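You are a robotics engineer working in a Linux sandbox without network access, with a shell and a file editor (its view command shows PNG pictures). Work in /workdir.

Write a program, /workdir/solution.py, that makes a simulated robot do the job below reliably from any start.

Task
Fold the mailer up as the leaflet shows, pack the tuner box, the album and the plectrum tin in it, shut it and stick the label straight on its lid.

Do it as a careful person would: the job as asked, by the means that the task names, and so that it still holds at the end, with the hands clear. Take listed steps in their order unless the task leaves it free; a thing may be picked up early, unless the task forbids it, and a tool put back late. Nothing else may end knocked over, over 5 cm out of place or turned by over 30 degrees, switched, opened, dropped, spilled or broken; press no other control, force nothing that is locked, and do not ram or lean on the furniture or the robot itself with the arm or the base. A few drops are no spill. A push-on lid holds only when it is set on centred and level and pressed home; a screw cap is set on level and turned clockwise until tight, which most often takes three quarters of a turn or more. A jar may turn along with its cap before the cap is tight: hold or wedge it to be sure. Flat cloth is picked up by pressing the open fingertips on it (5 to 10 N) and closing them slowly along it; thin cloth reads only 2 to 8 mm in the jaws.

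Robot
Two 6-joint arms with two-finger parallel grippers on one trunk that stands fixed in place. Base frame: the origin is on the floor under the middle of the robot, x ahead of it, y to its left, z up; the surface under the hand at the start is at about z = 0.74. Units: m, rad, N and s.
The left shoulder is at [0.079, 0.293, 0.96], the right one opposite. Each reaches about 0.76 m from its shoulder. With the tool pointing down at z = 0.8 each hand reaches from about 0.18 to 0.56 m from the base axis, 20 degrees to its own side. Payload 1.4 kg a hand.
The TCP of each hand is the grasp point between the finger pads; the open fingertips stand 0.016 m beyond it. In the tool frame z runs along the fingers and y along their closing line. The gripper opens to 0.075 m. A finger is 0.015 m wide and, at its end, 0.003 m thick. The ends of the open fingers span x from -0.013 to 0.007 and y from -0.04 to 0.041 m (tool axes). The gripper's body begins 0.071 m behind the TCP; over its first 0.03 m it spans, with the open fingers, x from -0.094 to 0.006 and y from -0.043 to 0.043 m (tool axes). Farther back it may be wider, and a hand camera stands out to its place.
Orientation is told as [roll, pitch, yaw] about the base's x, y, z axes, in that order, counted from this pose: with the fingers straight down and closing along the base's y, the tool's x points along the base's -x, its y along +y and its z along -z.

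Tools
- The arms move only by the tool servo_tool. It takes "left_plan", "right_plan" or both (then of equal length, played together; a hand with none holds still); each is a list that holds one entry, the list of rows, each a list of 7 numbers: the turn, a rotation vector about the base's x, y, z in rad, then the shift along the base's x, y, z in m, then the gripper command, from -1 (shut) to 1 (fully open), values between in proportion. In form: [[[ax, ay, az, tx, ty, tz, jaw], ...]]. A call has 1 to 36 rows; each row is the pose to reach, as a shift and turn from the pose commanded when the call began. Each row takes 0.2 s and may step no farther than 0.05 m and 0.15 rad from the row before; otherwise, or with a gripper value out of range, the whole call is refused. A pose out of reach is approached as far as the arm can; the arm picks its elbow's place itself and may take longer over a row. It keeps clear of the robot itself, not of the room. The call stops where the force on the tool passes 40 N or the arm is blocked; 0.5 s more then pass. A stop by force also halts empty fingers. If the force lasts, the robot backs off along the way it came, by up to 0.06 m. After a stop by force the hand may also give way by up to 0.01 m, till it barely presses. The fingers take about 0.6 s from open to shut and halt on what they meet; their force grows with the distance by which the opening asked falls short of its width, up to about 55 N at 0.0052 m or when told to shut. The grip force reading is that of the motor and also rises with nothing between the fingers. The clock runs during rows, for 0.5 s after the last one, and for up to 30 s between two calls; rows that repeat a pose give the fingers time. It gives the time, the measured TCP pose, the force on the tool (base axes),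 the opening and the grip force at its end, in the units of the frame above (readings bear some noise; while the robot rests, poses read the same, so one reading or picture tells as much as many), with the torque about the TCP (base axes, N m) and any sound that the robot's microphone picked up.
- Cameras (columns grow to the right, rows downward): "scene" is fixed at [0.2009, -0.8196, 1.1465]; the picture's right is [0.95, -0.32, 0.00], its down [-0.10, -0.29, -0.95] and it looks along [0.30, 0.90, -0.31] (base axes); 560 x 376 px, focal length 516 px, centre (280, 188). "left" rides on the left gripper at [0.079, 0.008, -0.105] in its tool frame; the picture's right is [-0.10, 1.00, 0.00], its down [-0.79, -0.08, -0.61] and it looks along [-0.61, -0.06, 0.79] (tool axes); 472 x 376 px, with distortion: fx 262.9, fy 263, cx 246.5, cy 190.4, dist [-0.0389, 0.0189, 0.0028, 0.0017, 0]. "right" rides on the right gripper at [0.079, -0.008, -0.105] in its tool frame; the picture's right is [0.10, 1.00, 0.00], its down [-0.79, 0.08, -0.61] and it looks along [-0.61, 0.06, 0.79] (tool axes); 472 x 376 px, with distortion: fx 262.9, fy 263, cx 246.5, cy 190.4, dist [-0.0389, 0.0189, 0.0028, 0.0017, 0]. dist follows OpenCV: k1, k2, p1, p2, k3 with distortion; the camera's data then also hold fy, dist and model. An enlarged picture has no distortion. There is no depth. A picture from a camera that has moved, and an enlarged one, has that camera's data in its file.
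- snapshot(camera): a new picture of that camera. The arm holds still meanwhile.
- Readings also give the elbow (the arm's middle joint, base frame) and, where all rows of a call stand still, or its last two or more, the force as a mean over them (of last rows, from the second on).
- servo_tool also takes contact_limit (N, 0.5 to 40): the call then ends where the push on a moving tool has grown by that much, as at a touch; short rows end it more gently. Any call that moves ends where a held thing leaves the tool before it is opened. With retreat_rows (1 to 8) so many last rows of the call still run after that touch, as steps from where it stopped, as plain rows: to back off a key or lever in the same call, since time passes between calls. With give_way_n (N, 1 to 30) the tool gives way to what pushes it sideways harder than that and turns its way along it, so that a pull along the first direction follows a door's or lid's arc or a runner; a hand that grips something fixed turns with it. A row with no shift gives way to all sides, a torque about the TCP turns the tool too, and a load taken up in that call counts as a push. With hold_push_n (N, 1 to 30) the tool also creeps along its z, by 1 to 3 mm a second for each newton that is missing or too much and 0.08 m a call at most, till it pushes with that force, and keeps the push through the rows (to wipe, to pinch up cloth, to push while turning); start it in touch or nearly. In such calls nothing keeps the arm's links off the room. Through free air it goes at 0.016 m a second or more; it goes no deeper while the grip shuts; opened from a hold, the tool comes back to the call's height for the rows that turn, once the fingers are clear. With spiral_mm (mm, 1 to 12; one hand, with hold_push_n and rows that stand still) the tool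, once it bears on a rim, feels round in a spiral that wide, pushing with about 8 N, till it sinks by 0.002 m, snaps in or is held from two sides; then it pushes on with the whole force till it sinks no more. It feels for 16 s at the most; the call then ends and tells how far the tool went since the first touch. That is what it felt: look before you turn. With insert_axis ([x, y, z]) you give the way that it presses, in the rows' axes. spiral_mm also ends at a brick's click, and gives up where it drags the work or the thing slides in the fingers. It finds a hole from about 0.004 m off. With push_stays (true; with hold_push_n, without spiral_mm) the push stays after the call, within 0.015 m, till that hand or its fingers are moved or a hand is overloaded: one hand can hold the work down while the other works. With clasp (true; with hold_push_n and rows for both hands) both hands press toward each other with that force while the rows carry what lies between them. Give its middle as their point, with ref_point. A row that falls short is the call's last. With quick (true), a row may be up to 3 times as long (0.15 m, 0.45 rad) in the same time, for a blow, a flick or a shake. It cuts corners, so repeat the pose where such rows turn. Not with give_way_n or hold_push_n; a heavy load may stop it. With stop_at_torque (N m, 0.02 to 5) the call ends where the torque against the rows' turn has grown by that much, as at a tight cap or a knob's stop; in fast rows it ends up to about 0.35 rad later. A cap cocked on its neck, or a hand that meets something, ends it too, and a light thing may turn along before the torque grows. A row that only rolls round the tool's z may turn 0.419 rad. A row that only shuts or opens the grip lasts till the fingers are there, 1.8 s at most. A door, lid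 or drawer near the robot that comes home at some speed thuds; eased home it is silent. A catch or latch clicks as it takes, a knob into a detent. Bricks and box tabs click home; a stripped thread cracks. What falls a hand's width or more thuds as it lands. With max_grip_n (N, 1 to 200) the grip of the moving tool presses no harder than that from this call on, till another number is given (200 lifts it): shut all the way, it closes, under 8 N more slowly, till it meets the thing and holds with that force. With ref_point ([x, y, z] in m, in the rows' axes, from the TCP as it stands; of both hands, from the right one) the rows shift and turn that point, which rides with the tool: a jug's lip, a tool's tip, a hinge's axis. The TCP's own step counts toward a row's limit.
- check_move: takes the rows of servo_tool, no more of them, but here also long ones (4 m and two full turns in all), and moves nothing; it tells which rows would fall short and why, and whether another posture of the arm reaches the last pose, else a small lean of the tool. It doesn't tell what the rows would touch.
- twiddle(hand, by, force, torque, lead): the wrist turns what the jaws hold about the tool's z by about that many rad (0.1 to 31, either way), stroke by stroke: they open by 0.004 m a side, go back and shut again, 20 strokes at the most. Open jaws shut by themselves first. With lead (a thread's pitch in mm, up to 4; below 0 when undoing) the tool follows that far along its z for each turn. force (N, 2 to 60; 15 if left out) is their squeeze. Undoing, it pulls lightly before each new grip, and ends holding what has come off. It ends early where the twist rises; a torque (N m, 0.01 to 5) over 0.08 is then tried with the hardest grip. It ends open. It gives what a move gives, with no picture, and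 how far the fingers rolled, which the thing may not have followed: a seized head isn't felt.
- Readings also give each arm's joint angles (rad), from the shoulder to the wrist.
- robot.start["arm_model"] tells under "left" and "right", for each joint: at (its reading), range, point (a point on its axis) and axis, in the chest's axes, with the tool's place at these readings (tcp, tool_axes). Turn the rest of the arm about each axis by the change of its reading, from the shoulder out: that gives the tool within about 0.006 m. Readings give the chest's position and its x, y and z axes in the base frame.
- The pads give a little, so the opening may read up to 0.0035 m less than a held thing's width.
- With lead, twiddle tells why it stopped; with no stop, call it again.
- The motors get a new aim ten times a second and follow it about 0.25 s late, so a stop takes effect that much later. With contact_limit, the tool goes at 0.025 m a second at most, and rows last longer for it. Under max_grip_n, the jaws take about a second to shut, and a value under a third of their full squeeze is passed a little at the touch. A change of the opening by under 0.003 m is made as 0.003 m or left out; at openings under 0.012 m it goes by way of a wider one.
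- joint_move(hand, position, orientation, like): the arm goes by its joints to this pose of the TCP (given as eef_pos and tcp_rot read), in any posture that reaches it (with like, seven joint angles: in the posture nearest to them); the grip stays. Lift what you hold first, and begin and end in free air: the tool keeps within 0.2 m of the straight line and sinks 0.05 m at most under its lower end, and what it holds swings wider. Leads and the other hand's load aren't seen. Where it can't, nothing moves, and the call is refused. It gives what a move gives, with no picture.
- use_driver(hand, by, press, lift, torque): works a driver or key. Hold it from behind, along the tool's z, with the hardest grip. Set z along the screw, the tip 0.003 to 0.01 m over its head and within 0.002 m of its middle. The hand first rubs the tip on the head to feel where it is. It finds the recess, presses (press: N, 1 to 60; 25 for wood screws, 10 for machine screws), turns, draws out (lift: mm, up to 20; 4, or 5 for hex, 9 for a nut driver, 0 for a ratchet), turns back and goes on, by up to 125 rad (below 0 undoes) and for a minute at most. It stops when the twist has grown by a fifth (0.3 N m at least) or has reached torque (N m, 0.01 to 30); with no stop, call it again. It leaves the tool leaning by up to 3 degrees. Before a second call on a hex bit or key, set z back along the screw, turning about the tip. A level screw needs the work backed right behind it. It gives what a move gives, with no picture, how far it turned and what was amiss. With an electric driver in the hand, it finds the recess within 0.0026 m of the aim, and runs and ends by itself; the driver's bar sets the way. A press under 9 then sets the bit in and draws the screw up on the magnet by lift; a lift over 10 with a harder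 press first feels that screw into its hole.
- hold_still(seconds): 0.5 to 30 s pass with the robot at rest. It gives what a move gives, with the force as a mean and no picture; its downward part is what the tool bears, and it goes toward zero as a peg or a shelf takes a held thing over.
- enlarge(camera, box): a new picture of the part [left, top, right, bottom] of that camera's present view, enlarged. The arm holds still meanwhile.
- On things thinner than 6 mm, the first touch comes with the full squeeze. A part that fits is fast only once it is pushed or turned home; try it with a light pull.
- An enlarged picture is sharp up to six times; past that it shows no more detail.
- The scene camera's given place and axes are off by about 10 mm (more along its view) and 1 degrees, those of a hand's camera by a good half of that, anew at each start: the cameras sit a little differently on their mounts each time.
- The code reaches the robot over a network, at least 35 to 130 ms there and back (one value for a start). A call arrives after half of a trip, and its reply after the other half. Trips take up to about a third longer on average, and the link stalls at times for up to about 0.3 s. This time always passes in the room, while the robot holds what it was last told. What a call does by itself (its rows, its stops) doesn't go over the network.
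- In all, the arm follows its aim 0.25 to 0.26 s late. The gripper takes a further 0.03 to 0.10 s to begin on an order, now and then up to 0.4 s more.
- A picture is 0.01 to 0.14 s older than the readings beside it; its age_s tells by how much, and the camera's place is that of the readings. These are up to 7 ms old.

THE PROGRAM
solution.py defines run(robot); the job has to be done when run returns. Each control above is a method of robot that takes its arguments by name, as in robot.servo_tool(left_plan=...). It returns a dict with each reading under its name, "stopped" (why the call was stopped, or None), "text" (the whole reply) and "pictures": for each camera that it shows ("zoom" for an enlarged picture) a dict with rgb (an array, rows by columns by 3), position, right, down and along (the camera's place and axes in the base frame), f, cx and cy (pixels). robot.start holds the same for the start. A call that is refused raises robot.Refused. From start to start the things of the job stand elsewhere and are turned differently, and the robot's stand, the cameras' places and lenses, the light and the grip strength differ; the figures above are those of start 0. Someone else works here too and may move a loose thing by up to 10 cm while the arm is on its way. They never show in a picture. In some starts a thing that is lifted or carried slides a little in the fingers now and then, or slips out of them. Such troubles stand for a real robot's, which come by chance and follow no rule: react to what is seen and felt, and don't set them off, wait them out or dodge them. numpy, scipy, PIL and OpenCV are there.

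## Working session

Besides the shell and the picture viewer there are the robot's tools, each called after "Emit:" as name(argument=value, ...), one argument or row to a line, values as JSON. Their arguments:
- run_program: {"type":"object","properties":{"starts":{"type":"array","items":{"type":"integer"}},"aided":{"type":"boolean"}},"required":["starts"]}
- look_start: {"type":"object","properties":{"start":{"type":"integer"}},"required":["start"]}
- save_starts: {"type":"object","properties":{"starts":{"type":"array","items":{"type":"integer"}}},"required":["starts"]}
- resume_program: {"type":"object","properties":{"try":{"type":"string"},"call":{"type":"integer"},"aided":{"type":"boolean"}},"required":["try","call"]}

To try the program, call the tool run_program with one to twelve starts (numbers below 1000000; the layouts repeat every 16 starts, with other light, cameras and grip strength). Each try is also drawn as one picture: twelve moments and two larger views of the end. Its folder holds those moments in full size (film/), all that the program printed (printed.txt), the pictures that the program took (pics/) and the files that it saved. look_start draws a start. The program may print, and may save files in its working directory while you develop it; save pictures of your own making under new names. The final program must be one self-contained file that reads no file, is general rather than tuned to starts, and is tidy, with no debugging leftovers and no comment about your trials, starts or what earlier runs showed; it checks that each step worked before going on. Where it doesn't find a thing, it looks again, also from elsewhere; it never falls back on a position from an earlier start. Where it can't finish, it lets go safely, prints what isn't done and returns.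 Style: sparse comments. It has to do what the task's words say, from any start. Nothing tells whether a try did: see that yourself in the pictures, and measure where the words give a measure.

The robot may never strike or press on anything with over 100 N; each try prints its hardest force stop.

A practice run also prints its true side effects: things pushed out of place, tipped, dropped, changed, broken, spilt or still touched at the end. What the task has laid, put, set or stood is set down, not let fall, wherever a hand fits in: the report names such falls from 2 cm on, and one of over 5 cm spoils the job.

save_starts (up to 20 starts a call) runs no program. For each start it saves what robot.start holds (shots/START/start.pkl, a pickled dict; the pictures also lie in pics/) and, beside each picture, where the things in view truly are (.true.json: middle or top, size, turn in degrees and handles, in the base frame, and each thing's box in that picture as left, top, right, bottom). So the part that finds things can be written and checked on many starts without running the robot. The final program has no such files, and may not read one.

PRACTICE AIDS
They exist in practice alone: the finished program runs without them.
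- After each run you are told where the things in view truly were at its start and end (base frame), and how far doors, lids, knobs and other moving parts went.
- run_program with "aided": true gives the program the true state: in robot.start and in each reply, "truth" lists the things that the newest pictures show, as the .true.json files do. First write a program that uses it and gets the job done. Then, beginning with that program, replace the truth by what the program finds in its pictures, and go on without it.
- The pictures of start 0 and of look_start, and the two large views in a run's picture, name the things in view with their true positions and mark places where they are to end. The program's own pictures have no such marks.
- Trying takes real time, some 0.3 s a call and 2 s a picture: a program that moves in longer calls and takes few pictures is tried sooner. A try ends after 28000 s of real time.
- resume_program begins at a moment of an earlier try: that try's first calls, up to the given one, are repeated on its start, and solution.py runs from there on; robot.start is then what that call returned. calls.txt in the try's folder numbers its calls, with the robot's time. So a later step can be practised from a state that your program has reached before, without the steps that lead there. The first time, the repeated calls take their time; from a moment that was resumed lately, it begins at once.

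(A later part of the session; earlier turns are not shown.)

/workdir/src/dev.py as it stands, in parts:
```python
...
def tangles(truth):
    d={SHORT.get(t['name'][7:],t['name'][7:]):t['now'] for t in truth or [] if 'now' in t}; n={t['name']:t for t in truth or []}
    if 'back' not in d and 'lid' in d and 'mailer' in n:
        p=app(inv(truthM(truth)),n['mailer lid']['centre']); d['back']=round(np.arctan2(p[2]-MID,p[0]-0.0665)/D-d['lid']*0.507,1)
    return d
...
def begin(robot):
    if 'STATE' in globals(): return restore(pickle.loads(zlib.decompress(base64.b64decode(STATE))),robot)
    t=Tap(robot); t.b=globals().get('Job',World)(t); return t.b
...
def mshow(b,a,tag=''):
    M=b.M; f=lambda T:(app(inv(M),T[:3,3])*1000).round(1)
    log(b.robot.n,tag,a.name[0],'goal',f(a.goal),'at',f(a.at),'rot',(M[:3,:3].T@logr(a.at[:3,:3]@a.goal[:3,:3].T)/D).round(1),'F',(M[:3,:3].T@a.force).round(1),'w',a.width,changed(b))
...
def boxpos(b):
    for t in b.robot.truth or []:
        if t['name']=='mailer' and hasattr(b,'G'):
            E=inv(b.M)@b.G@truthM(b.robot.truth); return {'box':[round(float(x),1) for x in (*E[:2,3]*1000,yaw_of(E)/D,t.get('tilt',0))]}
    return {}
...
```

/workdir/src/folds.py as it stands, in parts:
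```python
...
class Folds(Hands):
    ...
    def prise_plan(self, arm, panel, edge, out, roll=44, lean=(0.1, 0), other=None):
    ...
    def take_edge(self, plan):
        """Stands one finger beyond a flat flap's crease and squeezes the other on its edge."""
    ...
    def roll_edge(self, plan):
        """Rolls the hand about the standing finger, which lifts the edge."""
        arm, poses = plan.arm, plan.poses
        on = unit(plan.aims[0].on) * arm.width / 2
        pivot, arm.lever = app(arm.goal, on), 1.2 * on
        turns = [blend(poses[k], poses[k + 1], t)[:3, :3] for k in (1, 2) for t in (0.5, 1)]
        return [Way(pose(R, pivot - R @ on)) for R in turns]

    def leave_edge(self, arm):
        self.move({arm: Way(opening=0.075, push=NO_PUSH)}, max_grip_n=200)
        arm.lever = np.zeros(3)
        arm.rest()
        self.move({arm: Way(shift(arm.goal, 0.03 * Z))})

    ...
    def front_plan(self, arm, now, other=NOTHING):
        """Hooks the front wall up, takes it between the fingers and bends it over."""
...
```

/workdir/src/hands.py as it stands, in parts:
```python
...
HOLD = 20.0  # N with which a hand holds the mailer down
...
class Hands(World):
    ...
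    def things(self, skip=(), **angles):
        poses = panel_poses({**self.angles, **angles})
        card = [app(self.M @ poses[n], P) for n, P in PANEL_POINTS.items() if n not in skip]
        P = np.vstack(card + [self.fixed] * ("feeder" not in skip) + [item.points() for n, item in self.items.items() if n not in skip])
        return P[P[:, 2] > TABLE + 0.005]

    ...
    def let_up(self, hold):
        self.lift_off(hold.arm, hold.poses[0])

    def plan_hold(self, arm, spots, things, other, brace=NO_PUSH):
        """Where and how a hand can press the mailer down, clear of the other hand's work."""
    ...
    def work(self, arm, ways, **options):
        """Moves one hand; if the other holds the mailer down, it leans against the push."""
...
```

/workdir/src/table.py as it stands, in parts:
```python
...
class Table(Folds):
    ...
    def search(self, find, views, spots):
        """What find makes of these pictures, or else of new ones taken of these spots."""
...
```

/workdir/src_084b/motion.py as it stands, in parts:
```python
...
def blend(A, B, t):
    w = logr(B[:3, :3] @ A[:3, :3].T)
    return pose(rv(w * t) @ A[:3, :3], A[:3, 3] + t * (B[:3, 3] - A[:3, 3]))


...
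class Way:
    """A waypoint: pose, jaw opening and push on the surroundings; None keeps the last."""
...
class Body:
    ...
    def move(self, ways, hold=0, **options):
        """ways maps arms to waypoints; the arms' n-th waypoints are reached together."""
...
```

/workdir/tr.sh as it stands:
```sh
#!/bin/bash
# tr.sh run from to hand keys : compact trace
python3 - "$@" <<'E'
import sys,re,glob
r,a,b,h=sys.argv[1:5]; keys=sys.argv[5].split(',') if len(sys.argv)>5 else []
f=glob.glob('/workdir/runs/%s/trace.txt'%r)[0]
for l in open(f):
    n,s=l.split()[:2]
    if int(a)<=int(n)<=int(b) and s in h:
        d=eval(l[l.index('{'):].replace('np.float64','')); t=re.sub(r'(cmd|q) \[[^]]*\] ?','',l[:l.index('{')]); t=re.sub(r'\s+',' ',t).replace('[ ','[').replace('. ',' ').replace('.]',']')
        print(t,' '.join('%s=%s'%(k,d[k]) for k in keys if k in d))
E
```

```bash
cd /workdir && ./tr.sh 090_start52 114 143 lr box,front; echo; ./tr.sh 090_start52 448 479 r box,front
```

```text
114 r goal [-96 -60 31.5] at [-97.9 -63.1 28.6] push [0 0 0] F [-2.1 -2.3 1.6] w 0.0749  box=[-1.6, 1.5, -0.7, 0.0]
115 r goal [-96 -60 31.5] at [-92.7 -57.1 29.6] push [0 0 0] F [0.8 1.4 0.1] w 0.0749  box=[-1.6, 1.5, -0.7, 0.0]
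116 r goal [-96 -60 31.5] at [-97.7 -62 29.3] push [0 0 0] F [1.3 2.8 -0.5] w 0.0749  box=[-1.6, 1.5, -0.7, 0.0]
118 r goal [-96.3 -59.9 11 ] at [-94.3 -61.4 10.1] push [0 0 0] F [-1.3 -2.7 0.6] w 0.0749  box=[4.6, 0.2, -1.0, 0.0]
119 r goal [-96.3 -59.9 11 ] at [-95.6 -58 10.3] push [0 0 0] F [-0.5 -2.7 0.4] w 0.0749  box=[4.6, 0.2, -1.0, 0.0]
120 r goal [-96.3 -59.9 11 ] at [-98.6 -64.9 8.8] push [0 0 0] F [1.4 1.5 -0.3] w 0.0749  box=[4.6, 0.2, -1.0, 0.0]
121 r goal [-96.3 -59.9 11 ] at [-97.6 -63.2 9.6] push [0 0 0] F [-0.3 0.2 -0.9] w 0.0749  box=[4.6, 0.2, -1.0, 0.0]
122 r goal [-96.3 -59.9 -2 ] at [-97.7 -60.8 4.6] push [0 0 0] F [-1.6 -0.4 6.1] w 0.0749  box=[4.6, 0.2, -1.0, 0.0]
123 r goal [-97.7 -60.8 4.6] at [-95.8 -57.4 5.7] push [2.5 -0 -20 ] F [-3.1 -1.2 17 ] w 0.0749  box=[4.6, 0.2, -1.0, 0.0]
124 r goal [-97.7 -60.8 4.6] at [-92.6 -56.8 5.1] push [2.5 -0 -20 ] F [-2.8 -0.7 18.9] w 0.0672  box=[4.6, 0.2, -1.0, 0.0]
125 l goal [27.4 58.8 50.7] at [22.6 60.5 44.6] push [0 0 0] F [-1.5 -0 0.7] w 0.0  box=[4.6, 0.2, -1.0, 0.0]
126 l goal [30 50.1 12 ] at [31.8 51.5 10.1] push [0 0 0] F [-1.4 0.5 2.5] w 0.0  box=[4.6, 0.2, -1.0, 0.0]
127 l goal [30 50.1 12 ] at [32.2 50.1 11.7] push [0 0 0] F [-1 0.3 -0.3] w 0.0  box=[4.6, 0.2, -1.0, 0.0]
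128 l goal [30 50.1 12 ] at [31.2 50.2 11.3] push [0 0 0] F [2.1 0.5 -0.3] w 0.0  box=[4.6, 0.2, -1.0, 0.0]
129 l goal [30 50.1 12 ] at [22.9 50.7 7.8] push [0 0 0] F [1.2 -0.3 -1.5] w 0.0  box=[4.6, 0.2, -1.0, 0.0]
130 l goal [30 50.1 -1 ] at [23.3 46.7 4.7] push [0 0 0] F [-2.1 1.5 3.8] w 0.0  box=[4.6, 0.2, -1.0, 0.0]
131 l goal [23.3 46.7 4.7] at [25.3 44.4 7.3] push [0 0 -20] F [1.2 -1.3 19.5] w 0.0  box=[4.6, 0.2, -1.0, 0.0]
132 r goal [-92.6 -56.8 5.1] at [-91.8 -60.6 5.6] push [9 0 -20] F [-11.1 -3.7 18.8] w 0.0668  box=[4.6, 0.2, -1.0, 0.0]
132 l goal [23.3 46.7 4.7] at [23.7 44.7 7.2] push [-6.8 -0 -20 ] F [7.6 -1.8 19.4] w 0.0  box=[4.6, 0.2, -1.0, 0.0]
133 r goal [-92.6 -56.8 5.1] at [-91.8 -60.6 5.7] push [9 0 -20] F [-10.2 -3.3 18.3] w 0.0668  box=[4.6, 0.2, -1.0, 0.0]
134 r goal [-92.4 -56.7 9.8] at [-91.8 -60 9 ] push [9 0 -20] F [-10.5 -2.7 20.1] w 0.0661  box=[4.6, 0.2, -1.0, 0.0] front=9.1
134 l goal [23.3 46.7 4.7] at [23 44.8 7.2] push [-6.8 -0 -20 ] F [8.5 -0.4 19.9] w 0.0  box=[4.6, 0.2, -1.0, 0.0] front=9.1
135 r goal [-91.5 -56.8 14.6] at [-65 -57.5 5.6] push [9 0 -20] F [-4 -2.8 15.9] w 0.0091  box=[4.6, 0.2, -1.0, 0.0]
135 l goal [23.3 46.7 4.7] at [22.4 45 7.1] push [-6.8 -0 -20 ] F [7.1 0.6 19.3] w 0.0  box=[4.6, 0.2, -1.0, 0.0]
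136 r goal [-90.2 -56.6 18.5] at [-59.2 -58 4 ] push [9 0 -20] F [-6.6 -3 15.2] w 0.0  box=[3.6, 0.3, -1.0, 0.0]
136 l goal [23.3 46.7 4.7] at [22.2 45.1 7 ] push [-6.8 -0 -20 ] F [7.2 2 20.5] w 0.0  box=[3.6, 0.3, -1.0, 0.0]
137 r goal [-88.5 -56.7 22.2] at [-59.1 -58.8 4.4] push [9 0 -20] F [-7.3 -2.6 14.1] w 0.0  box=[3.6, 0.3, -1.0, 0.0]
137 l goal [23.3 46.7 4.7] at [22.1 45.1 6.9] push [-6.8 -0 -20 ] F [7.4 0.9 20.5] w 0.0  box=[3.6, 0.3, -1.0, 0.0]
138 r goal [-88.5 -56.7 22.2] at [-59.8 -54.2 5.1] push [0 0 -20] F [2.4 -0.8 13.6] w 0.0  box=[3.6, 0.3, -1.0, 0.0]
138 l goal [23.3 46.7 4.7] at [23.6 45 6.9] push [0 0 -20] F [1.8 -0.3 20.8] w 0.0  box=[3.6, 0.3, -1.0, 0.0]
139 r goal [-88.5 -56.7 22.2] at [-93.4 -58.9 24.5] push [0 0 0] F [0.7 0.3 5.5] w 0.0745  box=[3.6, 0.3, -1.0, 0.0]
140 r goal [-93.4 -58.9 54.5] at [-84.4 -51 60.7] push [0 0 0] F [2 1.1 0.2] w 0.0749  box=[3.6, 0.3, -1.0, 0.0]

450 r goal [-92.9 -59 31.5] at [-99.2 -65.4 27.3] push [0 0 0] F [-0.4 0.8 0.3] w 0.0749  box=[2.1, 2.1, -0.8, 0.0] front=3.6
451 r goal [-92.9 -59 31.5] at [-92.2 -62.5 27.5] push [0 0 0] F [0.5 -0.4 -1.6] w 0.0749  box=[2.1, 2.1, -0.8, 0.0] front=3.6
452 r goal [-92.9 -59 31.5] at [-90.3 -57.4 31.4] push [0 0 0] F [0.6 0.9 -1.6] w 0.0749  box=[2.1, 2.1, -0.8, 0.0] front=3.6
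454 r goal [-96.2 -60 9.9] at [-93.6 -60.2 8.7] push [0 0 0] F [-0.8 -2.3 0.7] w 0.0749  box=[5.0, -0.5, -1.3, 0.0] front=3.6
455 r goal [-96.2 -60 9.9] at [-96.5 -59.3 7.8] push [0 0 0] F [1.2 1.6 -0.2] w 0.0749  box=[5.0, -0.5, -1.3, 0.0] front=3.6
456 r goal [-96.2 -60 9.9] at [-97 -59.7 7.6] push [0 0 0] F [-0.3 1.9 -1.3] w 0.0749  box=[5.0, -0.5, -1.3, 0.0] front=3.6
457 r goal [-96.2 -60 9.9] at [-97 -58.9 9 ] push [0 0 0] F [0.9 2.3 -0.5] w 0.0749  box=[5.0, -0.5, -1.3, 0.0] front=3.6
458 r goal [-96.2 -60 -3.1] at [-99 -59.1 4.3] push [0 0 0] F [-2.2 0.4 7.5] w 0.0749  box=[5.0, -0.5, -1.3, 0.0] front=3.6
459 r goal [-99 -59.1 4.3] at [-97.2 -55.1 5.8] push [2.5 -0 -20 ] F [-3.3 -0.9 16.9] w 0.0745  box=[5.0, -0.5, -1.3, 0.0] front=3.6
460 r goal [-99 -59.1 4.3] at [-93.7 -54.8 5.3] push [2.5 -0 -20 ] F [-3.1 -0.9 18.6] w 0.0644  box=[5.0, 0.5, -1.3, 0.0] front=4.3
468 r goal [-93.7 -54.8 5.3] at [-92.4 -58.6 5.9] push [9 0 -20] F [-10.4 -3.6 19 ] w 0.0644  box=[5.0, 0.5, -1.3, 0.0] front=5.0
469 r goal [-93.7 -54.8 5.3] at [-92.3 -58.4 6.1] push [9 0 -20] F [-10.9 -3.1 19.5] w 0.064  box=[5.0, 0.5, -1.3, 0.0] front=5.0
470 r goal [-93.5 -54.6 9.9] at [-92.6 -58.3 8.9] push [9 0 -20] F [-10 -2.3 20.1] w 0.0637  box=[5.0, 0.5, -1.3, 0.0] front=13.0
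471 r goal [-92.6 -54.8 14.4] at [-93.3 -58.9 12.1] push [9 0 -20] F [-10.6 -2.6 19.3] w 0.0598  box=[5.0, 0.5, -1.3, 0.0] front=20.7
472 r goal [-91.4 -54.5 18.1] at [-92.1 -59 14.9] push [9 0 -20] F [-11.4 -1.6 17 ] w 0.0598  box=[5.0, 0.5, -1.3, 0.0] front=24.4
473 r goal [-89.7 -54.6 21.7] at [-90.4 -60.1 18 ] push [9 0 -20] F [-11.8 -1.3 19.4] w 0.0588  box=[5.0, 0.5, -1.3, 0.0] front=31.3
474 r goal [-89.7 -54.6 21.7] at [-89.6 -56.1 18.8] push [0 0 -20] F [-1.9 -0 17.4] w 0.0588  box=[5.0, 0.5, -1.3, 0.0] front=31.9
475 r goal [-89.7 -54.6 21.7] at [-97.4 -58.4 23.6] push [0 0 0] F [-0.2 0.3 2.9] w 0.0745  box=[5.0, 0.5, -1.3, 0.0] front=11.9
476 r goal [-97.4 -58.4 53.6] at [-88.3 -49.4 59.9] push [0 0 0] F [1 1.1 -0.4] w 0.0745  box=[5.0, 0.5, -1.3, 0.0] front=11.9
```

```bash
cd /workdir && cat mk.sh; cat > exp/pr.py <<'E'
def run(robot):
    b=begin(robot); L,R=b.left,b.right
    for push,grip,down in VAR:
        prise = b.prise_plan(R, "front", (-0.129, -0.06), (-1, 0), 30)
        swept = np.vstack([prise.swept(), b.front_plan(R, 12).swept(slice(0, 11))])
        b.take_edge(prise)
        hold = b.plan_hold(L, [(0.03, 0.02), (0.03, 0.05)], b.things(front=90 * D), swept, b.way(-1, 0) * 5)
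        b.hold(hold)
        b.work(R, [Way(push=b.way(1, 0) * push - down * Z)])
        b.move({R: Way()}, hold=2, max_grip_n=grip)
        mshow(b,R,('start',push,grip,down))
        ways=b.roll_edge(prise); last=R.goal
        for way in ways:
            for t in (1/3,2/3,1):
                b.work(R,[Way(blend(last,way.T,t))]); mshow(b,R,boxpos(b))
                if R.width<0.04: break
            if R.width<0.04: break
            last=way.T
        b.work(R, [Way(push=-HOLD * Z)])
        b.leave_edge(R); b.let_up(hold); mshow(b,R,'end')
        if tangles(b.robot.truth).get('front',0)>2: break
VAR=[(9,17,20),(14,22,20),(19,27,20)]
E
./mk.sh exp/pr.py runs/090_start52/s03.state
```

```text
#!/bin/bash
# mk.sh exp.py [runs/NNN_startS/name.state]
cd /workdir; cat $(cat srcs) $1 > solution.py
if [ -n "$2" ]; then python3 -c "
import base64,zlib,pickle,sys
d=open('$2','rb').read(); print('STATE=',repr(base64.b64encode(zlib.compress(d)).decode())); print('resume at call',pickle.loads(d)['n'],file=sys.stderr)" >> solution.py; fi
python3 -m py_compile /workdir/solution.pyresume at call 113
```

Emit:
resume_program(
  try="090_start52",
  call=113,
  aided=true,
)

```text
start 52: the program ran to its end; ended at 300 s after 67 calls; force stops 0; side effects: none; picture: runs/091_start52/film.png
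truly, at the start (base frame, m): mailer middle [0.417, 0.001, 0.741], turned -85.0 degrees; tuner box middle [0.536, 0.284, 0.749], turned -3.0 degrees; mailer inside top [0.421, 0.002, 0.743], turned -85.0 degrees; album middle [0.648, 0.322, 0.748], turned 68.0 degrees; plectrum tin middle [0.405, 0.314, 0.748], turned 26.0 degrees; label middle [0.59, -0.22, 0.815], turned -90.0 degrees; mailer left inner wall middle [0.4, 0.21, 0.741], turned to 0.0 degrees (shut 90.0, open 0.0); mailer left wall top middle [0.403, 0.176, 0.741], turned to 0.0 degrees (shut 90.0, open 0.0); mailer left front ear middle [0.309, 0.128, 0.741], turned to -0.0 degrees (shut 90.0, open 0.0); mailer left outer wall middle [0.405, 0.141, 0.741], turned to 0.0 degrees (shut 90.0, open 0.0); mailer right inner wall middle [0.434, -0.207, 0.741], turned to 0.0 degrees (shut 90.0, open 0.0); mailer left back ear middle [0.502, 0.144, 0.741], turned to 0.0 degrees (shut 90.0, open 0.0); mailer right wall top middle [0.431, -0.173, 0.741], turned to 0.0 degrees (shut 90.0, open 0.0); mailer front wall middle [0.32, -0.007, 0.741], turned to 0.0 degrees (shut 90.0, open 0.0); mailer right front ear middle [0.332, -0.141, 0.741], turned to -0.0 degrees (shut 90.0, open 0.0); mailer right outer wall middle [0.429, -0.138, 0.741], turned to 0.0 degrees (shut 90.0, open 0.0)
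truly, at the end (base frame, m): mailer middle [0.4, 0.014, 0.741], turned -89.0 degrees; tuner box middle [0.513, 0.4, 0.749], turned 12.0 degrees; mailer inside top [0.404, 0.014, 0.743], turned -89.0 degrees; album middle [0.648, 0.322, 0.748], turned 68.0 degrees; plectrum tin middle [0.402, 0.396, 0.748], turned 17.0 degrees; label middle [0.59, -0.22, 0.815], turned -90.0 degrees; mailer right front ear middle [0.306, -0.122, 0.746], turned to 1.1 degrees (shut 90.0, open 0.0); mailer front wall middle [0.303, 0.012, 0.745], turned to 6.7 degrees (shut 90.0, open 0.0); mailer left outer wall middle [0.398, 0.154, 0.742], turned to 0.7 degrees (shut 90.0, open 0.0); mailer back wall middle [0.498, 0.016, 0.742], turned to 0.0 degrees (shut 90.0, open 0.0); mailer left back ear middle [0.495, 0.15, 0.742], turned to 0.0 degrees (shut 90.0, open 0.0); mailer left wall top middle [0.397, 0.189, 0.742], turned to 0.8 degrees (shut 90.0, open 0.0); mailer right outer wall middle [0.402, -0.126, 0.742], turned to 0.2 degrees (shut 90.0, open 0.0); mailer left front ear middle [0.301, 0.147, 0.745], turned to 0.0 degrees (shut 90.0, open 0.0); mailer left inner wall middle [0.397, 0.223, 0.743], turned to -0.0 degrees (shut 90.0, open 0.0); mailer right wall top middle [0.403, -0.161, 0.742], turned to 0.2 degrees (shut 90.0, open 0.0)
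truly, parts that move: mailer left inner wall turns from 90 (shut) to 0 (open) degrees: 0 at the start, 0 to 0 on the way, -0 at the end; mailer left wall top turns from 90 (shut) to 0 (open) degrees: 0 at the start, 0 to 1.1 on the way, 0.8 at the end; mailer left front ear turns from 90 (shut) to 0 (open) degrees: -0 at the start, -0 to -0 on the way, 0 at the end; mailer left outer wall turns from 90 (shut) to 0 (open) degrees: 0 at the start, 0 to 0.7 on the way, 0.7 at the end; mailer right inner wall turns from 90 (shut) to 0 (open) degrees: 0 at the start, 0 to 0 on the way, -0 at the end; mailer left back ear turns from 90 (shut) to 0 (open) degrees: 0 at the start, 0 to 0 on the way, 0 at the end; mailer right wall top turns from 90 (shut) to 0 (open) degrees: 0 at the start, 0 to 0.2 on the way, 0.2 at the end; mailer front wall turns from 90 (shut) to 0 (open) degrees: 0 at the start, 0 to 30.3 on the way, 6.7 at the end
```

```bash
cd /workdir && cat runs/091_start52/log.txt | cut -c1-200
```

```text
    plan front_plan r 1 [ 1  1  0  1  1  1  1  1  2  0  1  0  0  0  1 17]
    sight 117 r 0.66 [-7.1 -1.3 -0.8]
132 ('start', 9, 17, 20) r goal [-91.6 -57.    5. ] at [-90.7 -60.8   5.3] rot [-0.1 -1.4 -0.6] F [-11.3  -3.4  18.7] w 0.0668 {'top_l': 1.0}
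133 {'box': [5.3, 2.5, -0.9, 0.0]} r goal [-91.6 -57.    6.6] at [-91.3 -59.8   7.1] rot [-0.3 -0.5 -0.5] F [-9.7 -3.7 15.9] w 0.0665 {'front': 4.0}
134 {'box': [5.3, 2.5, -0.9, 0.0]} r goal [-91.5 -56.9   8.2] at [-92.1 -59.5   7.8] rot [-0.8 -0.3 -0.1] F [-10.3  -2.2  19.4] w 0.0651 {'front': 6.8}
135 {'box': [5.3, 2.5, -0.9, 0.0]} r goal [-91.4 -56.9   9.8] at [-92.  -60.2   9. ] rot [-1.1 -0.1  0. ] F [-11.   -1.7  20.2] w 0.0648 {'front': 9.7}
136 {'box': [5.3, 2.5, -0.9, 0.0]} r goal [-91.1 -56.9  11.4] at [-91.5 -60.5  10. ] rot [-1.3 -0.7  0.1] F [-11.2  -1.4  19.9] w 0.0644 {'front': 11.7}
137 {'box': [5.3, 2.5, -0.9, 0.0]} r goal [-90.8 -56.9  12.9] at [-84.2 -60.3   9.5] rot [-0.7 -1.1  1. ] F [-7.7 -1.9 18.6] w 0.049 {'front': 0.0}
138 {'box': [5.3, 2.5, -0.9, 0.0]} r goal [-90.6 -57.   14.5] at [-76.6 -59.9   8. ] rot [-0.3 -2.8  1.2] F [-7.7 -2.7 17.9] w 0.0333 {}
143 end r goal [-98.3 -60.3  46.2] at [-90.9 -51.7  52.8] rot [ 2.1 -0.7  0.1] F [ 0.5  1.3 -1. ] w 0.0745 {}
    plan front_plan r 1 [ 1  1  0  1  1  1  1  1  2  0  1  0  0  0  0 12]
163 ('start', 14, 22, 20) r goal [-94.5 -61.5   4.5] at [-93.8 -67.8   4.8] rot [-1.2 -0.9 -0.3] F [-14.9  -2.2  18.1] w 0.0644 {}
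164 {'box': [3.8, 5.1, -0.9, 0.0]} r goal [-94.4 -61.4   6. ] at [-94.9 -67.5   6.8] rot [-1.3 -0.4  0.1] F [-13.   -2.1  11.5] w 0.0609 {'front': 3.6}
165 {'box': [3.8, 5.1, -0.9, 0.0]} r goal [-94.3 -61.3   7.6] at [-96.2 -68.5   8.1] rot [-1.6 -0.3  0.5] F [-14.1  -2.1  14.9] w 0.0574 {'front': 6.3}
166 {'box': [3.8, 5.1, 0.1, 0.0]} r goal [-94.3 -61.2   9.1] at [-96.5 -68.4   9.1] rot [-1.7 -0.4  0.7] F [-14.9  -3.4  15.4] w 0.057 {'front': 8.7}
167 {'box': [3.8, 5.1, 0.1, 0.0]} r goal [-94.  -61.3  10.6] at [-96.4 -68.4   9.8] rot [-2.5 -0.2  0.9] F [-16.   -0.8  20.3] w 0.057 {'front': 11.5}
168 {'box': [3.8, 5.1, 0.1, 0.0]} r goal [-93.7 -61.3  12.1] at [-96.1 -68.7  10.7] rot [-2.3 -0.4  1. ] F [-16.6  -0.7  21.2] w 0.057 {'front': 13.9}
169 {'box': [3.8, 5.1, 0.1, 0.0]} r goal [-93.4 -61.4  13.6] at [-95.8 -69.   12. ] rot [-2.6 -0.4  0.9] F [-16.4  -1.4  21.2] w 0.057 {'front': 16.4}
170 {'box': [4.8, 5.1, 0.1, 0.0]} r goal [-93.  -61.3  14.9] at [-95.4 -68.9  13.1] rot [-2.8 -0.4  1.2] F [-16.1  -1.6  21.2] w 0.057 {'front': 18.8}
171 {'box': [4.8, 5.1, 0.1, 0.0]} r goal [-92.6 -61.2  16.1] at [-95.  -69.2  14. ] rot [-2.6 -0.5  1.5] F [-16.3  -1.9  20.6] w 0.057 {'front': 20.8}
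172 {'box': [4.8, 5.1, 0.1, 0.0]} r goal [-92.2 -61.1  17.4] at [-94.6 -69.1  15.1] rot [-2.7 -0.4  1.7] F [-16.4  -2.4  20.9] w 0.057 {'front': 23.2}
173 {'box': [4.8, 5.1, 0.1, 0.0]} r goal [-91.6 -61.1  18.6] at [-94.1 -69.3  16.3] rot [-2.7 -0.4  2. ] F [-16.3  -1.6  20.8] w 0.057 {'front': 25.6}
174 {'box': [4.8, 5.1, 0.1, 0.0]} r goal [-91.  -61.1  19.8] at [-93.7 -69.2  17.3] rot [-2.2 -0.5  1.6] F [-15.9  -2.   20.8] w 0.057 {'front': 27.8}
175 {'box': [4.8, 5.1, 0.1, 0.0]} r goal [-90.4 -61.1  21. ] at [-92.6 -69.2  18.3] rot [-2.2 -0.3  1.7] F [-16.4  -2.3  21.9] w 0.057 {'front': 30.2}
180 end r goal [-109.5  -67.8   56.1] at [-104.8  -64.4   63.2] rot [0.9 0.4 0. ] F [ 1.7 -0.4  0. ] w 0.0749 {'fear_r': 1.1, 'front': 6.7}
```

```bash
cd /workdir && sed -i 's/^VAR=.*/VAR=[(16,20,23),(18,21,24)]/' exp/pr.py && ./mk.sh exp/pr.py runs/090_start52/s03.state
```

```text
resume at call 113
```

Emit:
resume_program(
  try="090_start52",
  call=113,
  aided=true,
)

```text
start 52: the program crashed; ended at 258 s after 41 calls; force stops 1, the hardest at 40 N; side effects: ml box is still touched; ml box left back ear is still touched; picture: runs/092_start52/film.png
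truly, at the start (base frame, m): mailer middle [0.417, 0.001, 0.741], turned -85.0 degrees; tuner box middle [0.536, 0.284, 0.749], turned -3.0 degrees; mailer inside top [0.421, 0.002, 0.743], turned -85.0 degrees; album middle [0.648, 0.322, 0.748], turned 68.0 degrees; plectrum tin middle [0.405, 0.314, 0.748], turned 26.0 degrees; label middle [0.59, -0.22, 0.815], turned -90.0 degrees; mailer left inner wall middle [0.4, 0.21, 0.741], turned to 0.0 degrees (shut 90.0, open 0.0); mailer left wall top middle [0.403, 0.176, 0.741], turned to 0.0 degrees (shut 90.0, open 0.0); mailer left front ear middle [0.309, 0.128, 0.741], turned to -0.0 degrees (shut 90.0, open 0.0); mailer left outer wall middle [0.405, 0.141, 0.741], turned to 0.0 degrees (shut 90.0, open 0.0); mailer right inner wall middle [0.434, -0.207, 0.741], turned to 0.0 degrees (shut 90.0, open 0.0); mailer left back ear middle [0.502, 0.144, 0.741], turned to 0.0 degrees (shut 90.0, open 0.0); mailer right wall top middle [0.431, -0.173, 0.741], turned to 0.0 degrees (shut 90.0, open 0.0); mailer front wall middle [0.32, -0.007, 0.741], turned to 0.0 degrees (shut 90.0, open 0.0); mailer right front ear middle [0.332, -0.141, 0.741], turned to -0.0 degrees (shut 90.0, open 0.0); mailer right outer wall middle [0.429, -0.138, 0.741], turned to 0.0 degrees (shut 90.0, open 0.0)
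truly, at the end (base frame, m): mailer middle [0.45, 0.024, 0.782], turned -85.0 degrees; mailer inside top [0.453, 0.024, 0.784], turned -85.0 degrees; label middle [0.59, -0.22, 0.815], turned -90.0 degrees; mailer left outer wall middle [0.436, 0.163, 0.79], turned to 0.0 degrees (shut 90.0, open 0.0); mailer front wall middle [0.355, 0.016, 0.762], turned to 0.6 degrees (shut 90.0, open 0.0); mailer right front ear middle [0.368, -0.118, 0.755], turned to 0.3 degrees (shut 90.0, open 0.0); mailer left front ear middle [0.343, 0.15, 0.77], turned to 0.7 degrees (shut 90.0, open 0.0); mailer back wall middle [0.546, 0.032, 0.802], turned to -1.1 degrees (shut 90.0, open 0.0); mailer left back ear middle [0.531, 0.166, 0.809], turned to 0.0 degrees (shut 90.0, open 0.0); mailer left inner wall middle [0.43, 0.232, 0.794], turned to -0.1 degrees (shut 90.0, open 0.0); mailer right outer wall middle [0.463, -0.115, 0.774], turned to -0.0 degrees (shut 90.0, open 0.0); mailer right wall top middle [0.467, -0.15, 0.772], turned to 0.1 degrees (shut 90.0, open 0.0); mailer right inner wall middle [0.47, -0.184, 0.771], turned to -0.0 degrees (shut 90.0, open 0.0); mailer left lid wing middle [0.63, 0.16, 0.827], turned to 0.1 degrees (shut 90.0, open 0.0); mailer lid middle [0.64, 0.04, 0.82], turned to -0.1 degrees (shut 90.0, open 0.0); mailer right back ear middle [0.557, -0.102, 0.795], turned to 0.5 degrees (shut 90.0, open 0.0)
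truly, parts that move: mailer left inner wall turns from 90 (shut) to 0 (open) degrees: 0 at the start, -0.1 to 0 on the way, -0.1 at the end; mailer left wall top turns from 90 (shut) to 0 (open) degrees: 0 at the start, 0 to 1.1 on the way, 0.7 at the end; mailer left front ear turns from 90 (shut) to 0 (open) degrees: -0 at the start, -0 to 0.7 on the way, 0.7 at the end; mailer left outer wall turns from 90 (shut) to 0 (open) degrees: 0 at the start, 0 to 0.2 on the way, 0 at the end; mailer right inner wall turns from 90 (shut) to 0 (open) degrees: 0 at the start, 0 to 0 on the way, -0 at the end; mailer left back ear turns from 90 (shut) to 0 (open) degrees: 0 at the start, 0 to 0.1 on the way, 0 at the end; mailer right wall top turns from 90 (shut) to 0 (open) degrees: 0 at the start, 0 to 0.2 on the way, 0.1 at the end; mailer front wall turns from 90 (shut) to 0 (open) degrees: 0 at the start, -0.1 to 10.2 on the way, 0.6 at the end
Traceback (most recent call last):
  File "solution.py", line 2702, in run
    b.take_edge(prise)
    ~~~~~~~~~~~^^^^^^^
  File "solution.py", line 1494, in take_edge
    self.land(arm, shift(self.approach(plan)[1], offset * inward))
                         ~~~~~~~~~~~~~^^^^^^
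  File "solution.py", line 1451, in approach
    require(distance < 0.03 and angle < 12 * D, "the mailer has moved")
    ~~~~~~~^^^^^^^^^^^^^^^^^^^^^^^^^^^^^^^^^^^^^^^^^^^^^^^^^^^^^^^^^^^^
  File "solution.py", line 1157, in require
    raise Failed(trouble)
<run_path>.Failed: the mailer has moved
```

```bash
cd /workdir && cat runs/092_start52/log.txt | cut -c1-200
```

```text
    plan front_plan r 1 [ 1  1  0  1  1  1  1  1  2  0  1  0  0  0  1 17]
    sight 117 r 0.68 [-6.5  0.3 -0.3]
  !! call 132 stopped: stopped in row 5 (left hand): the force on the tool passed its limit at 40 N (the readings are from after the stop); the commanded pose is now the mea
134 ('start', 16, 20, 23) r goal [-91.8 -56.3   5.2] at [-88.4 -64.4   5.7] rot [-1.3 -1.3  0.2] F [-18.3  -3.6  24.7] w 0.0522 {}
135 {'box': [12.0, 2.7, 2.0, 0.0]} r goal [-91.7 -56.2   6.4] at [-88.4 -63.7   6.8] rot [-2.2 -1.4  0.4] F [-17.7  -3.2  22.9] w 0.0522 {'front': 2.6}
136 {'box': [12.0, 2.7, 2.0, 0.0]} r goal [-91.7 -56.2   7.7] at [-88.3 -63.8   7.5] rot [-2.6 -1.6  0.8] F [-18.5  -2.   25.5] w 0.0522 {'front': 5.1}
137 {'box': [12.0, 2.7, 2.0, 0.0]} r goal [-91.6 -56.1   8.9] at [-87.7 -64.    8.5] rot [-2.6 -1.7  0.9] F [-19.   -2.2  25.4] w 0.0522 {'front': 7.5}
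138 {'box': [12.0, 2.7, 2.0, 0.0]} r goal [-91.4 -56.2  10.1] at [-87.8 -64.3   9.7] rot [-2.8 -1.6  1. ] F [-19.   -2.6  25. ] w 0.0522 {'front': 10.2}
139 {'box': [13.0, 2.6, 2.0, 0.0]} r goal [-91.2 -56.2  11.4] at [-57.3 -60.3   4.5] rot [-0.7 -6.3  2.2] F [-11.3  -2.2  21.4] w 0.0049 {'front': 0.1}
144 end r goal [-91.9 -58.9  43.3] at [-84.8 -55.8  46.8] rot [ 0.9 -0.6 -0.3] F [-0.4  0.9 -0.8] w 0.0749 {'back': -1.1}
    plan front_plan r 1 [ 1  1  0  1  1  1  1  1  2  0  1  0  0  0  0 13]
  look 154 3 share 0.16 moved [59. 31.] 3.9 err [ 4.5 21.2] -0.1 
    sight 154 r 0.16 [63.9 24.2  0. ]
  FAILED: the mailer has moved
```

View /workdir/runs/092_start52/film.png

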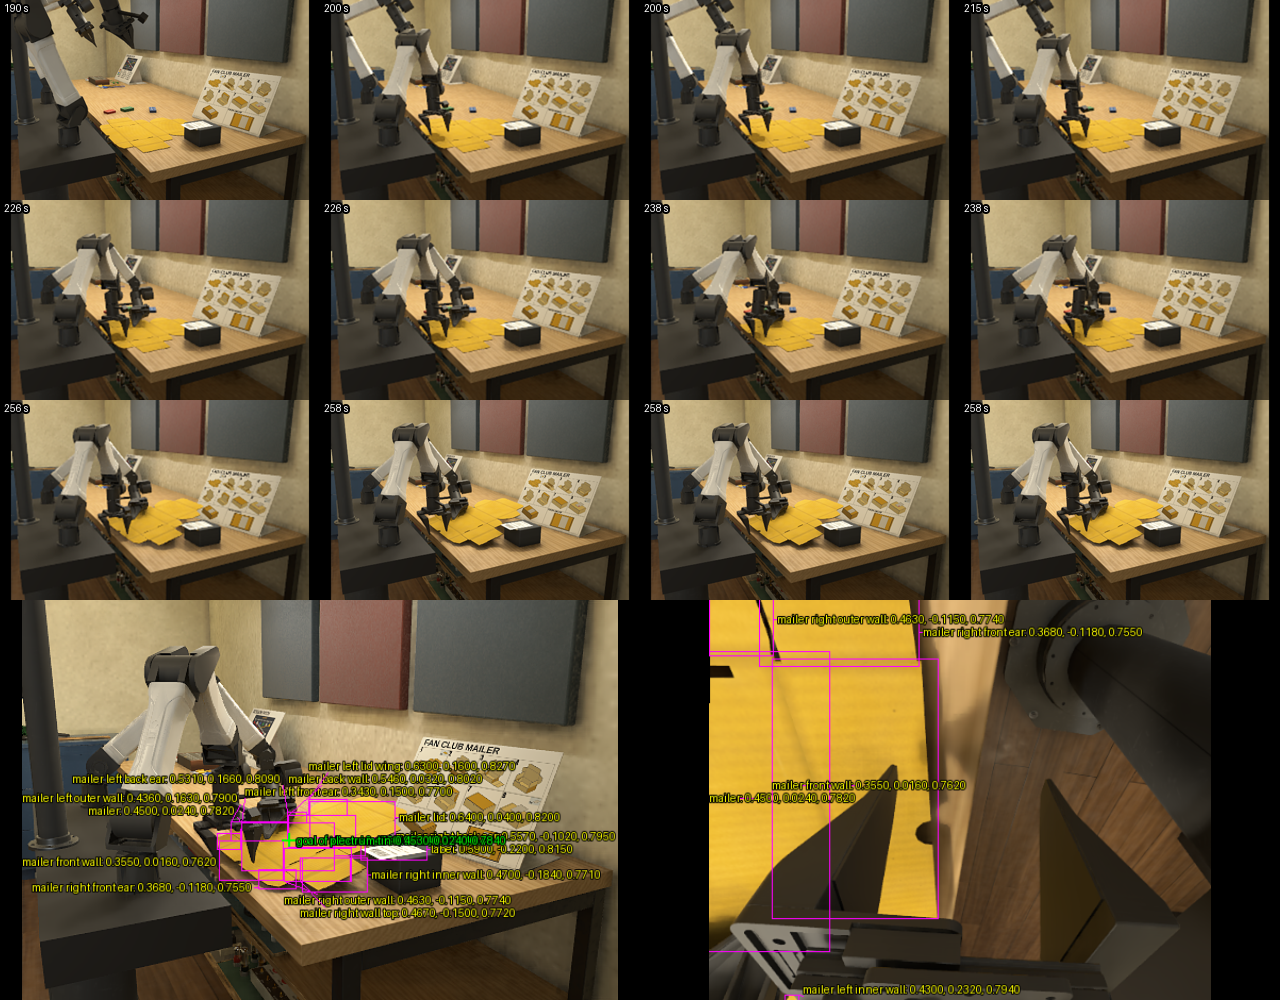

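```bash
cd /workdir && ./tr.sh 092_start52 128 154 lr box,front
```

```text
128 l goal [30 50.1 12 ] at [28.2 51.3 8.6] push [0 0 0] F [2.7 -0.8 -1.4] w 0.0  box=[4.9, 0.8, -1.0, 0.0]
129 l goal [30 50.1 12 ] at [30.3 49.9 13.4] push [0 0 0] F [0.7 0.2 -1.1] w 0.0  box=[4.9, 0.8, -1.0, 0.0]
130 l goal [30 50.1 -1 ] at [30.8 49.3 3.8] push [0 0 0] F [-2.2 1 4.2] w 0.0  box=[4.9, 0.8, -1.0, 0.0]
131 l goal [30.8 49.3 3.8] at [34.6 49.1 5.9] push [0 0 -20] F [0.5 -1.3 19.1] w 0.0  box=[4.9, 0.8, -1.0, 0.0]
133 r goal [-91.8 -56.3 5.2] at [-88.6 -64.4 5.7] push [16 0 -23] F [-19 -3.7 24.4] w 0.0522  box=[12.0, 2.7, 2.0, 0.0]
133 l goal [30.8 49.3 3.8] at [-10.1 51.3 6.7] push [-12 -0 -20] F [6.5 -0.9 22.6] w 0.0  box=[12.0, 2.7, 2.0, 0.0]
133 r goal [-91.8 -56.3 5.2] at [-88.6 -64.4 5.7] push [16 0 -23] F [-19 -3.7 24.4] w 0.0522  box=[12.0, 2.7, 2.0, 0.0]
133 l goal [30.8 49.3 3.8] at [-10.1 51.3 6.7] push [-12 -0 -20] F [6.5 -0.9 22.6] w 0.0  box=[12.0, 2.7, 2.0, 0.0]
134 r goal [-91.8 -56.3 5.2] at [-88.4 -64.4 5.7] push [16 0 -23] F [-18.3 -3.6 24.7] w 0.0522  box=[12.0, 2.7, 2.0, 0.0]
135 r goal [-91.7 -56.2 6.4] at [-88.4 -63.7 6.8] push [16 0 -23] F [-17.7 -3.2 22.9] w 0.0522  box=[12.0, 2.7, 2.0, 0.0] front=2.6
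135 l goal [30.8 49.3 3.8] at [-10.1 51.4 6.5] push [-12 -0 -20] F [5.7 0.4 22.7] w 0.0  box=[12.0, 2.7, 2.0, 0.0] front=2.6
136 r goal [-91.7 -56.2 7.7] at [-88.3 -63.8 7.5] push [16 0 -23] F [-18.5 -2 25.5] w 0.0522  box=[12.0, 2.7, 2.0, 0.0] front=5.1
136 l goal [30.8 49.3 3.8] at [-10.1 51.4 6.5] push [-12 -0 -20] F [5.8 -0.5 22.1] w 0.0  box=[12.0, 2.7, 2.0, 0.0] front=5.1
137 r goal [-91.6 -56.1 8.9] at [-87.7 -64 8.5] push [16 0 -23] F [-19 -2.2 25.4] w 0.0522  box=[12.0, 2.7, 2.0, 0.0] front=7.5
137 l goal [30.8 49.3 3.8] at [-10.1 51.4 6.5] push [-12 -0 -20] F [6.1 0.2 22.1] w 0.0  box=[12.0, 2.7, 2.0, 0.0] front=7.5
138 r goal [-91.4 -56.2 10.1] at [-87.8 -64.3 9.7] push [16 0 -23] F [-19 -2.6 25 ] w 0.0522  box=[12.0, 2.7, 2.0, 0.0] front=10.2
138 l goal [30.8 49.3 3.8] at [-10 51.4 6.5] push [-12 -0 -20] F [5.4 1.2 22.7] w 0.0  box=[12.0, 2.7, 2.0, 0.0] front=10.2
139 r goal [-91.2 -56.2 11.4] at [-57.3 -60.3 4.5] push [16 0 -23] F [-11.3 -2.2 21.4] w 0.0049  box=[13.0, 2.6, 2.0, 0.0]
139 l goal [30.8 49.3 3.8] at [-10.3 51.5 6.6] push [-12 -0 -20] F [7.2 0.6 21.4] w 0.0  box=[13.0, 2.6, 2.0, 0.0]
140 r goal [-91.2 -56.2 11.4] at [-55 -51.1 4.3] push [0 0 -20] F [5.4 0.7 20.9] w 0.0  box=[13.0, 2.6, 2.0, 0.0]
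140 l goal [30.8 49.3 3.8] at [-8.9 52.8 5.6] push [0 0 -20] F [-4.5 1.6 23.4] w 0.0  box=[13.0, 2.6, 2.0, 0.0]
141 r goal [-91.2 -56.2 11.4] at [-91.9 -58.9 13.3] push [0 0 0] F [-1.4 -0 7.2] w 0.0749  box=[13.0, 2.6, 2.0, 0.0]
142 r goal [-91.9 -58.9 43.3] at [-83.2 -54.1 45.8] push [0 0 0] F [0.9 0.5 -0.4] w 0.0749  box=[13.0, 2.6, 2.0, 0.0]
143 l goal [30.8 49.3 3.8] at [3.1 49 3.3] push [0 0 0] F [-1.5 2.2 5.5] w 0.0  box=[25.9, -2.6, 2.0, 0.0]
144 l goal [27.4 58.8 50.7] at [27 59.6 40.9] push [0 0 0] F [-0.8 -0.7 -1.4] w 0.0  box=[54.1, 9.9, 4.0, 13.0]
145 r goal [-96 -60 31.4] at [-95.1 -69.4 24.4] push [0 0 0] F [2 1.4 0.1] w 0.0749  box=[54.1, 9.9, 4.0, 12.0]
146 r goal [-96 -60 31.4] at [-94.4 -63.5 26.8] push [0 0 0] F [-0 0.4 -1.1] w 0.0749  box=[55.1, 9.9, 4.0, 12.0]
147 r goal [-96 -60 31.4] at [-94.3 -57.7 32.6] push [0 0 0] F [0.2 0.5 -2 ] w 0.0749  box=[55.1, 9.9, 4.0, 12.0]
```

```bash
cd /workdir && cat > /tmp/prs.py <<'E'
import glob,re
for f in sorted(glob.glob('runs/08[34]_start*/trace.txt')+glob.glob('runs/090_start*/trace.txt')):
    seq=[];o=[];q=None
    for l in open(f):
        if l.split()[1]!='r': continue
        m=re.search(r'push \[(.*?)\]',l); p=[float(x) for x in m[1].split()]
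        if abs(p[0]-9)<0.4 and abs(p[2]+20)<0.1:
            d=eval(l[l.index('{'):].replace('np.float64','')); seq.append((float(re.search(r' w (\S+)',l)[1])*1000,d.get('front',0)))
            q=q or re.search(r' q (\[.*?\])',l)[1]
        elif seq:
            o.append(' '.join('%.0f/%.0f'%s for s in seq[1:] if s[0]>30)+('x' if seq[-1][0]<30 else '')); seq=[]
    print(f[5:16],re.sub(r'\s+',' ',q),' | '.join(o[:4]))
E
python3 /tmp/prs.py; grep -n "stopped" runs/090_start50/log.txt | head -3; 
```

```text
083_start17 [ 58.1 42.1 101. 42.4 95.2 -28.9] 67/0 66/8 66/17 33/1x | 64/1 64/9 64/18 63/24 59/31
083_start20 [ 57.4 42.1 102.1 41.7 96.8 -31.5] 68/0 67/9 39/0x | 68/0 68/9 48/0x | 67/0 67/9x | 70/0 69/10 52/1x
083_start22 [ 57.9 42.3 101.6 41.7 95.1 -28.4] 68/0 68/8 68/17 46/2x | 66/2 66/11 66/18 65/25 63/33
083_start23 [ 57.7 41.4 103.5 40.7 95.7 -28.1] 66/0 66/9 66/17 38/3x | 67/3 66/12 66/21 65/29 64/35
083_start24 [ 58.1 41.9 102.7 40.6 95.3 -29.7] 69/0 68/9 68/18 36/2x | 66/2 66/10 66/18 64/25 59/32
083_start25 [ 55.6 46.7 93. 45.5 95.9 -29.5] 70/0 69/10 66/1 45/1x | 69/1 69/11 67/19 67/26 60/32
083_start26 [ 61.3 44.1 97.2 43.6 94.4 -23. ] 69/0 69/9 68/18 65/26 59/32
083_start29 [ 58.8 39.5 106.7 39.5 95.7 -30.1] 66/0 65/9 48/0x | 66/0 65/9 62/17 47/3x | 73/3 72/12 72/19x | 66/4 66/13 65/21 62/25 59/31
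084_start33 [ 58.3 41.6 102.6 41.4 95.5 -28.9] 65/0 65/9 65/17 44/3x | 67/3 66/12 66/18 65/25 56/12
084_start36 [ 57.3 42.7 101.3 42. 96.8 -32.5] 67/0 67/8 46/0x | 70/1 70/10 52/0x | 68/0 68/9 43/0x | 70/0 70/10 34/0x
084_start38 [ 58.2 42.2 102.2 40.9 95. -28.8] 66/0 66/9 65/17 40/1x | 64/1 64/9 63/17 62/24 59/30
084_start39 [ 57.8 42.3 101.5 41.6 95.5 -28.1] 67/0 67/9 66/18 45/3x | 68/3 68/12 67/22x
084_start41 [ 56.8 46. 94.2 45. 96. -31.8] 71/0 70/9 70/18 46/2x | 69/2 69/10 68/18 67/26 65/34
084_start42 [ 62.2 45.8 94.3 44.9 94.6 -22.3] 64/0 61/10 60/17x | 65/3 61/12 40/3x | 69/2 61/11 59/18 59/24 59/32
084_start46 [ 56.1 43.9 98.2 43.2 96.1 -29.7] 68/0 68/10 31/0x | 70/0 69/10x | 70/0 69/10x | 65/2 64/10 64/19 60/25 59/32
084_start47 [ 57.5 41.5 103. 40.9 95.3 -26.8] 66/0 65/9 65/18x | 66/5 66/14 66/22 63/29 59/36
090_start48 [ 56.8 41.8 102.3 41.4 95.8 -29.9] 71/0 70/9 70/18 49/2x | 71/2 71/9 70/18 45/3x | 67/4 66/13 66/21 61/25 59/31
090_start50 [ 57.5 43.5 98.8 43.1 95.6 -32. ] 72/0 72/9 57/1 36/1x | 72/1 72/10 71/20 70/27 37/12 37/12
090_start51 [ 58.9 42.2 101. 42. 95. -24. ] 71/0 69/10 69/18 48/3x | 66/3 62/13 61/21x | 65/5 61/15 60/22 60/29 59/38
090_start52 [ 56.4 42.3 101.7 41.9 97. -32.6] 67/0 66/9x | 67/0 67/9x | 65/0 64/9 41/0x | 66/0 66/10 42/0x
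090_start53 [ 58.4 40.9 107.2 40.5 98.8 -33.1] 73/0 72/9 72/19 47/2x | 69/3 68/10 68/18 47/4x | 70/4 70/14 69/22 68/27x
090_start55 [ 57.7 41.8 102.8 41.1 95.7 -28.6] 66/0 66/8 66/17 34/3x | 64/3 64/11 63/19 42/5x | 66/5 65/14 64/23 64/30 59/38
090_start56 [ 57.7 42.1 103.4 40.1 95.7 -30.2] 68/0 68/9 67/17x | 64/2 64/9 64/18 62/24 62/31
090_start57 [ 55.7 46.3 93.4 45.5 95.2 -27.9] 66/0 66/9 66/18 64/25 60/31
090_start58 [ 62.6 45.5 94.7 44.4 94.4 -22.2] 66/0 63/10 63/17 34/2x | 67/2 61/11 60/17 60/24 59/32
090_start59 [ 54.2 45.6 95.7 44. 95.8 -33. ] 71/0 71/9x | 67/2 67/10 67/18 64/25 60/31
090_start60 [ 58. 40.7 104.7 40.7 95.6 -30.3] 64/0 64/8 63/16 35/3x | 65/3 65/12 45/4x | 66/4 65/13 65/21 64/29 59/36
090_start61 [ 59.4 42.7 100. 42.7 95.3 -28.2] 69/0 68/9 68/18 40/4x | 64/4 64/13 63/20 60/24 59/31
15:  !! call 143 stopped: stopped in row 2 (left hand): the force on the tool passed its limit at 40 N (the readings are from after the stop); the commanded pose is now the mea
51:  !! call 425 stopped: stopped in row 6 (right hand): the force on the tool passed its limit at 40 N (the readings are from after the stop); the commanded pose is now the me
```

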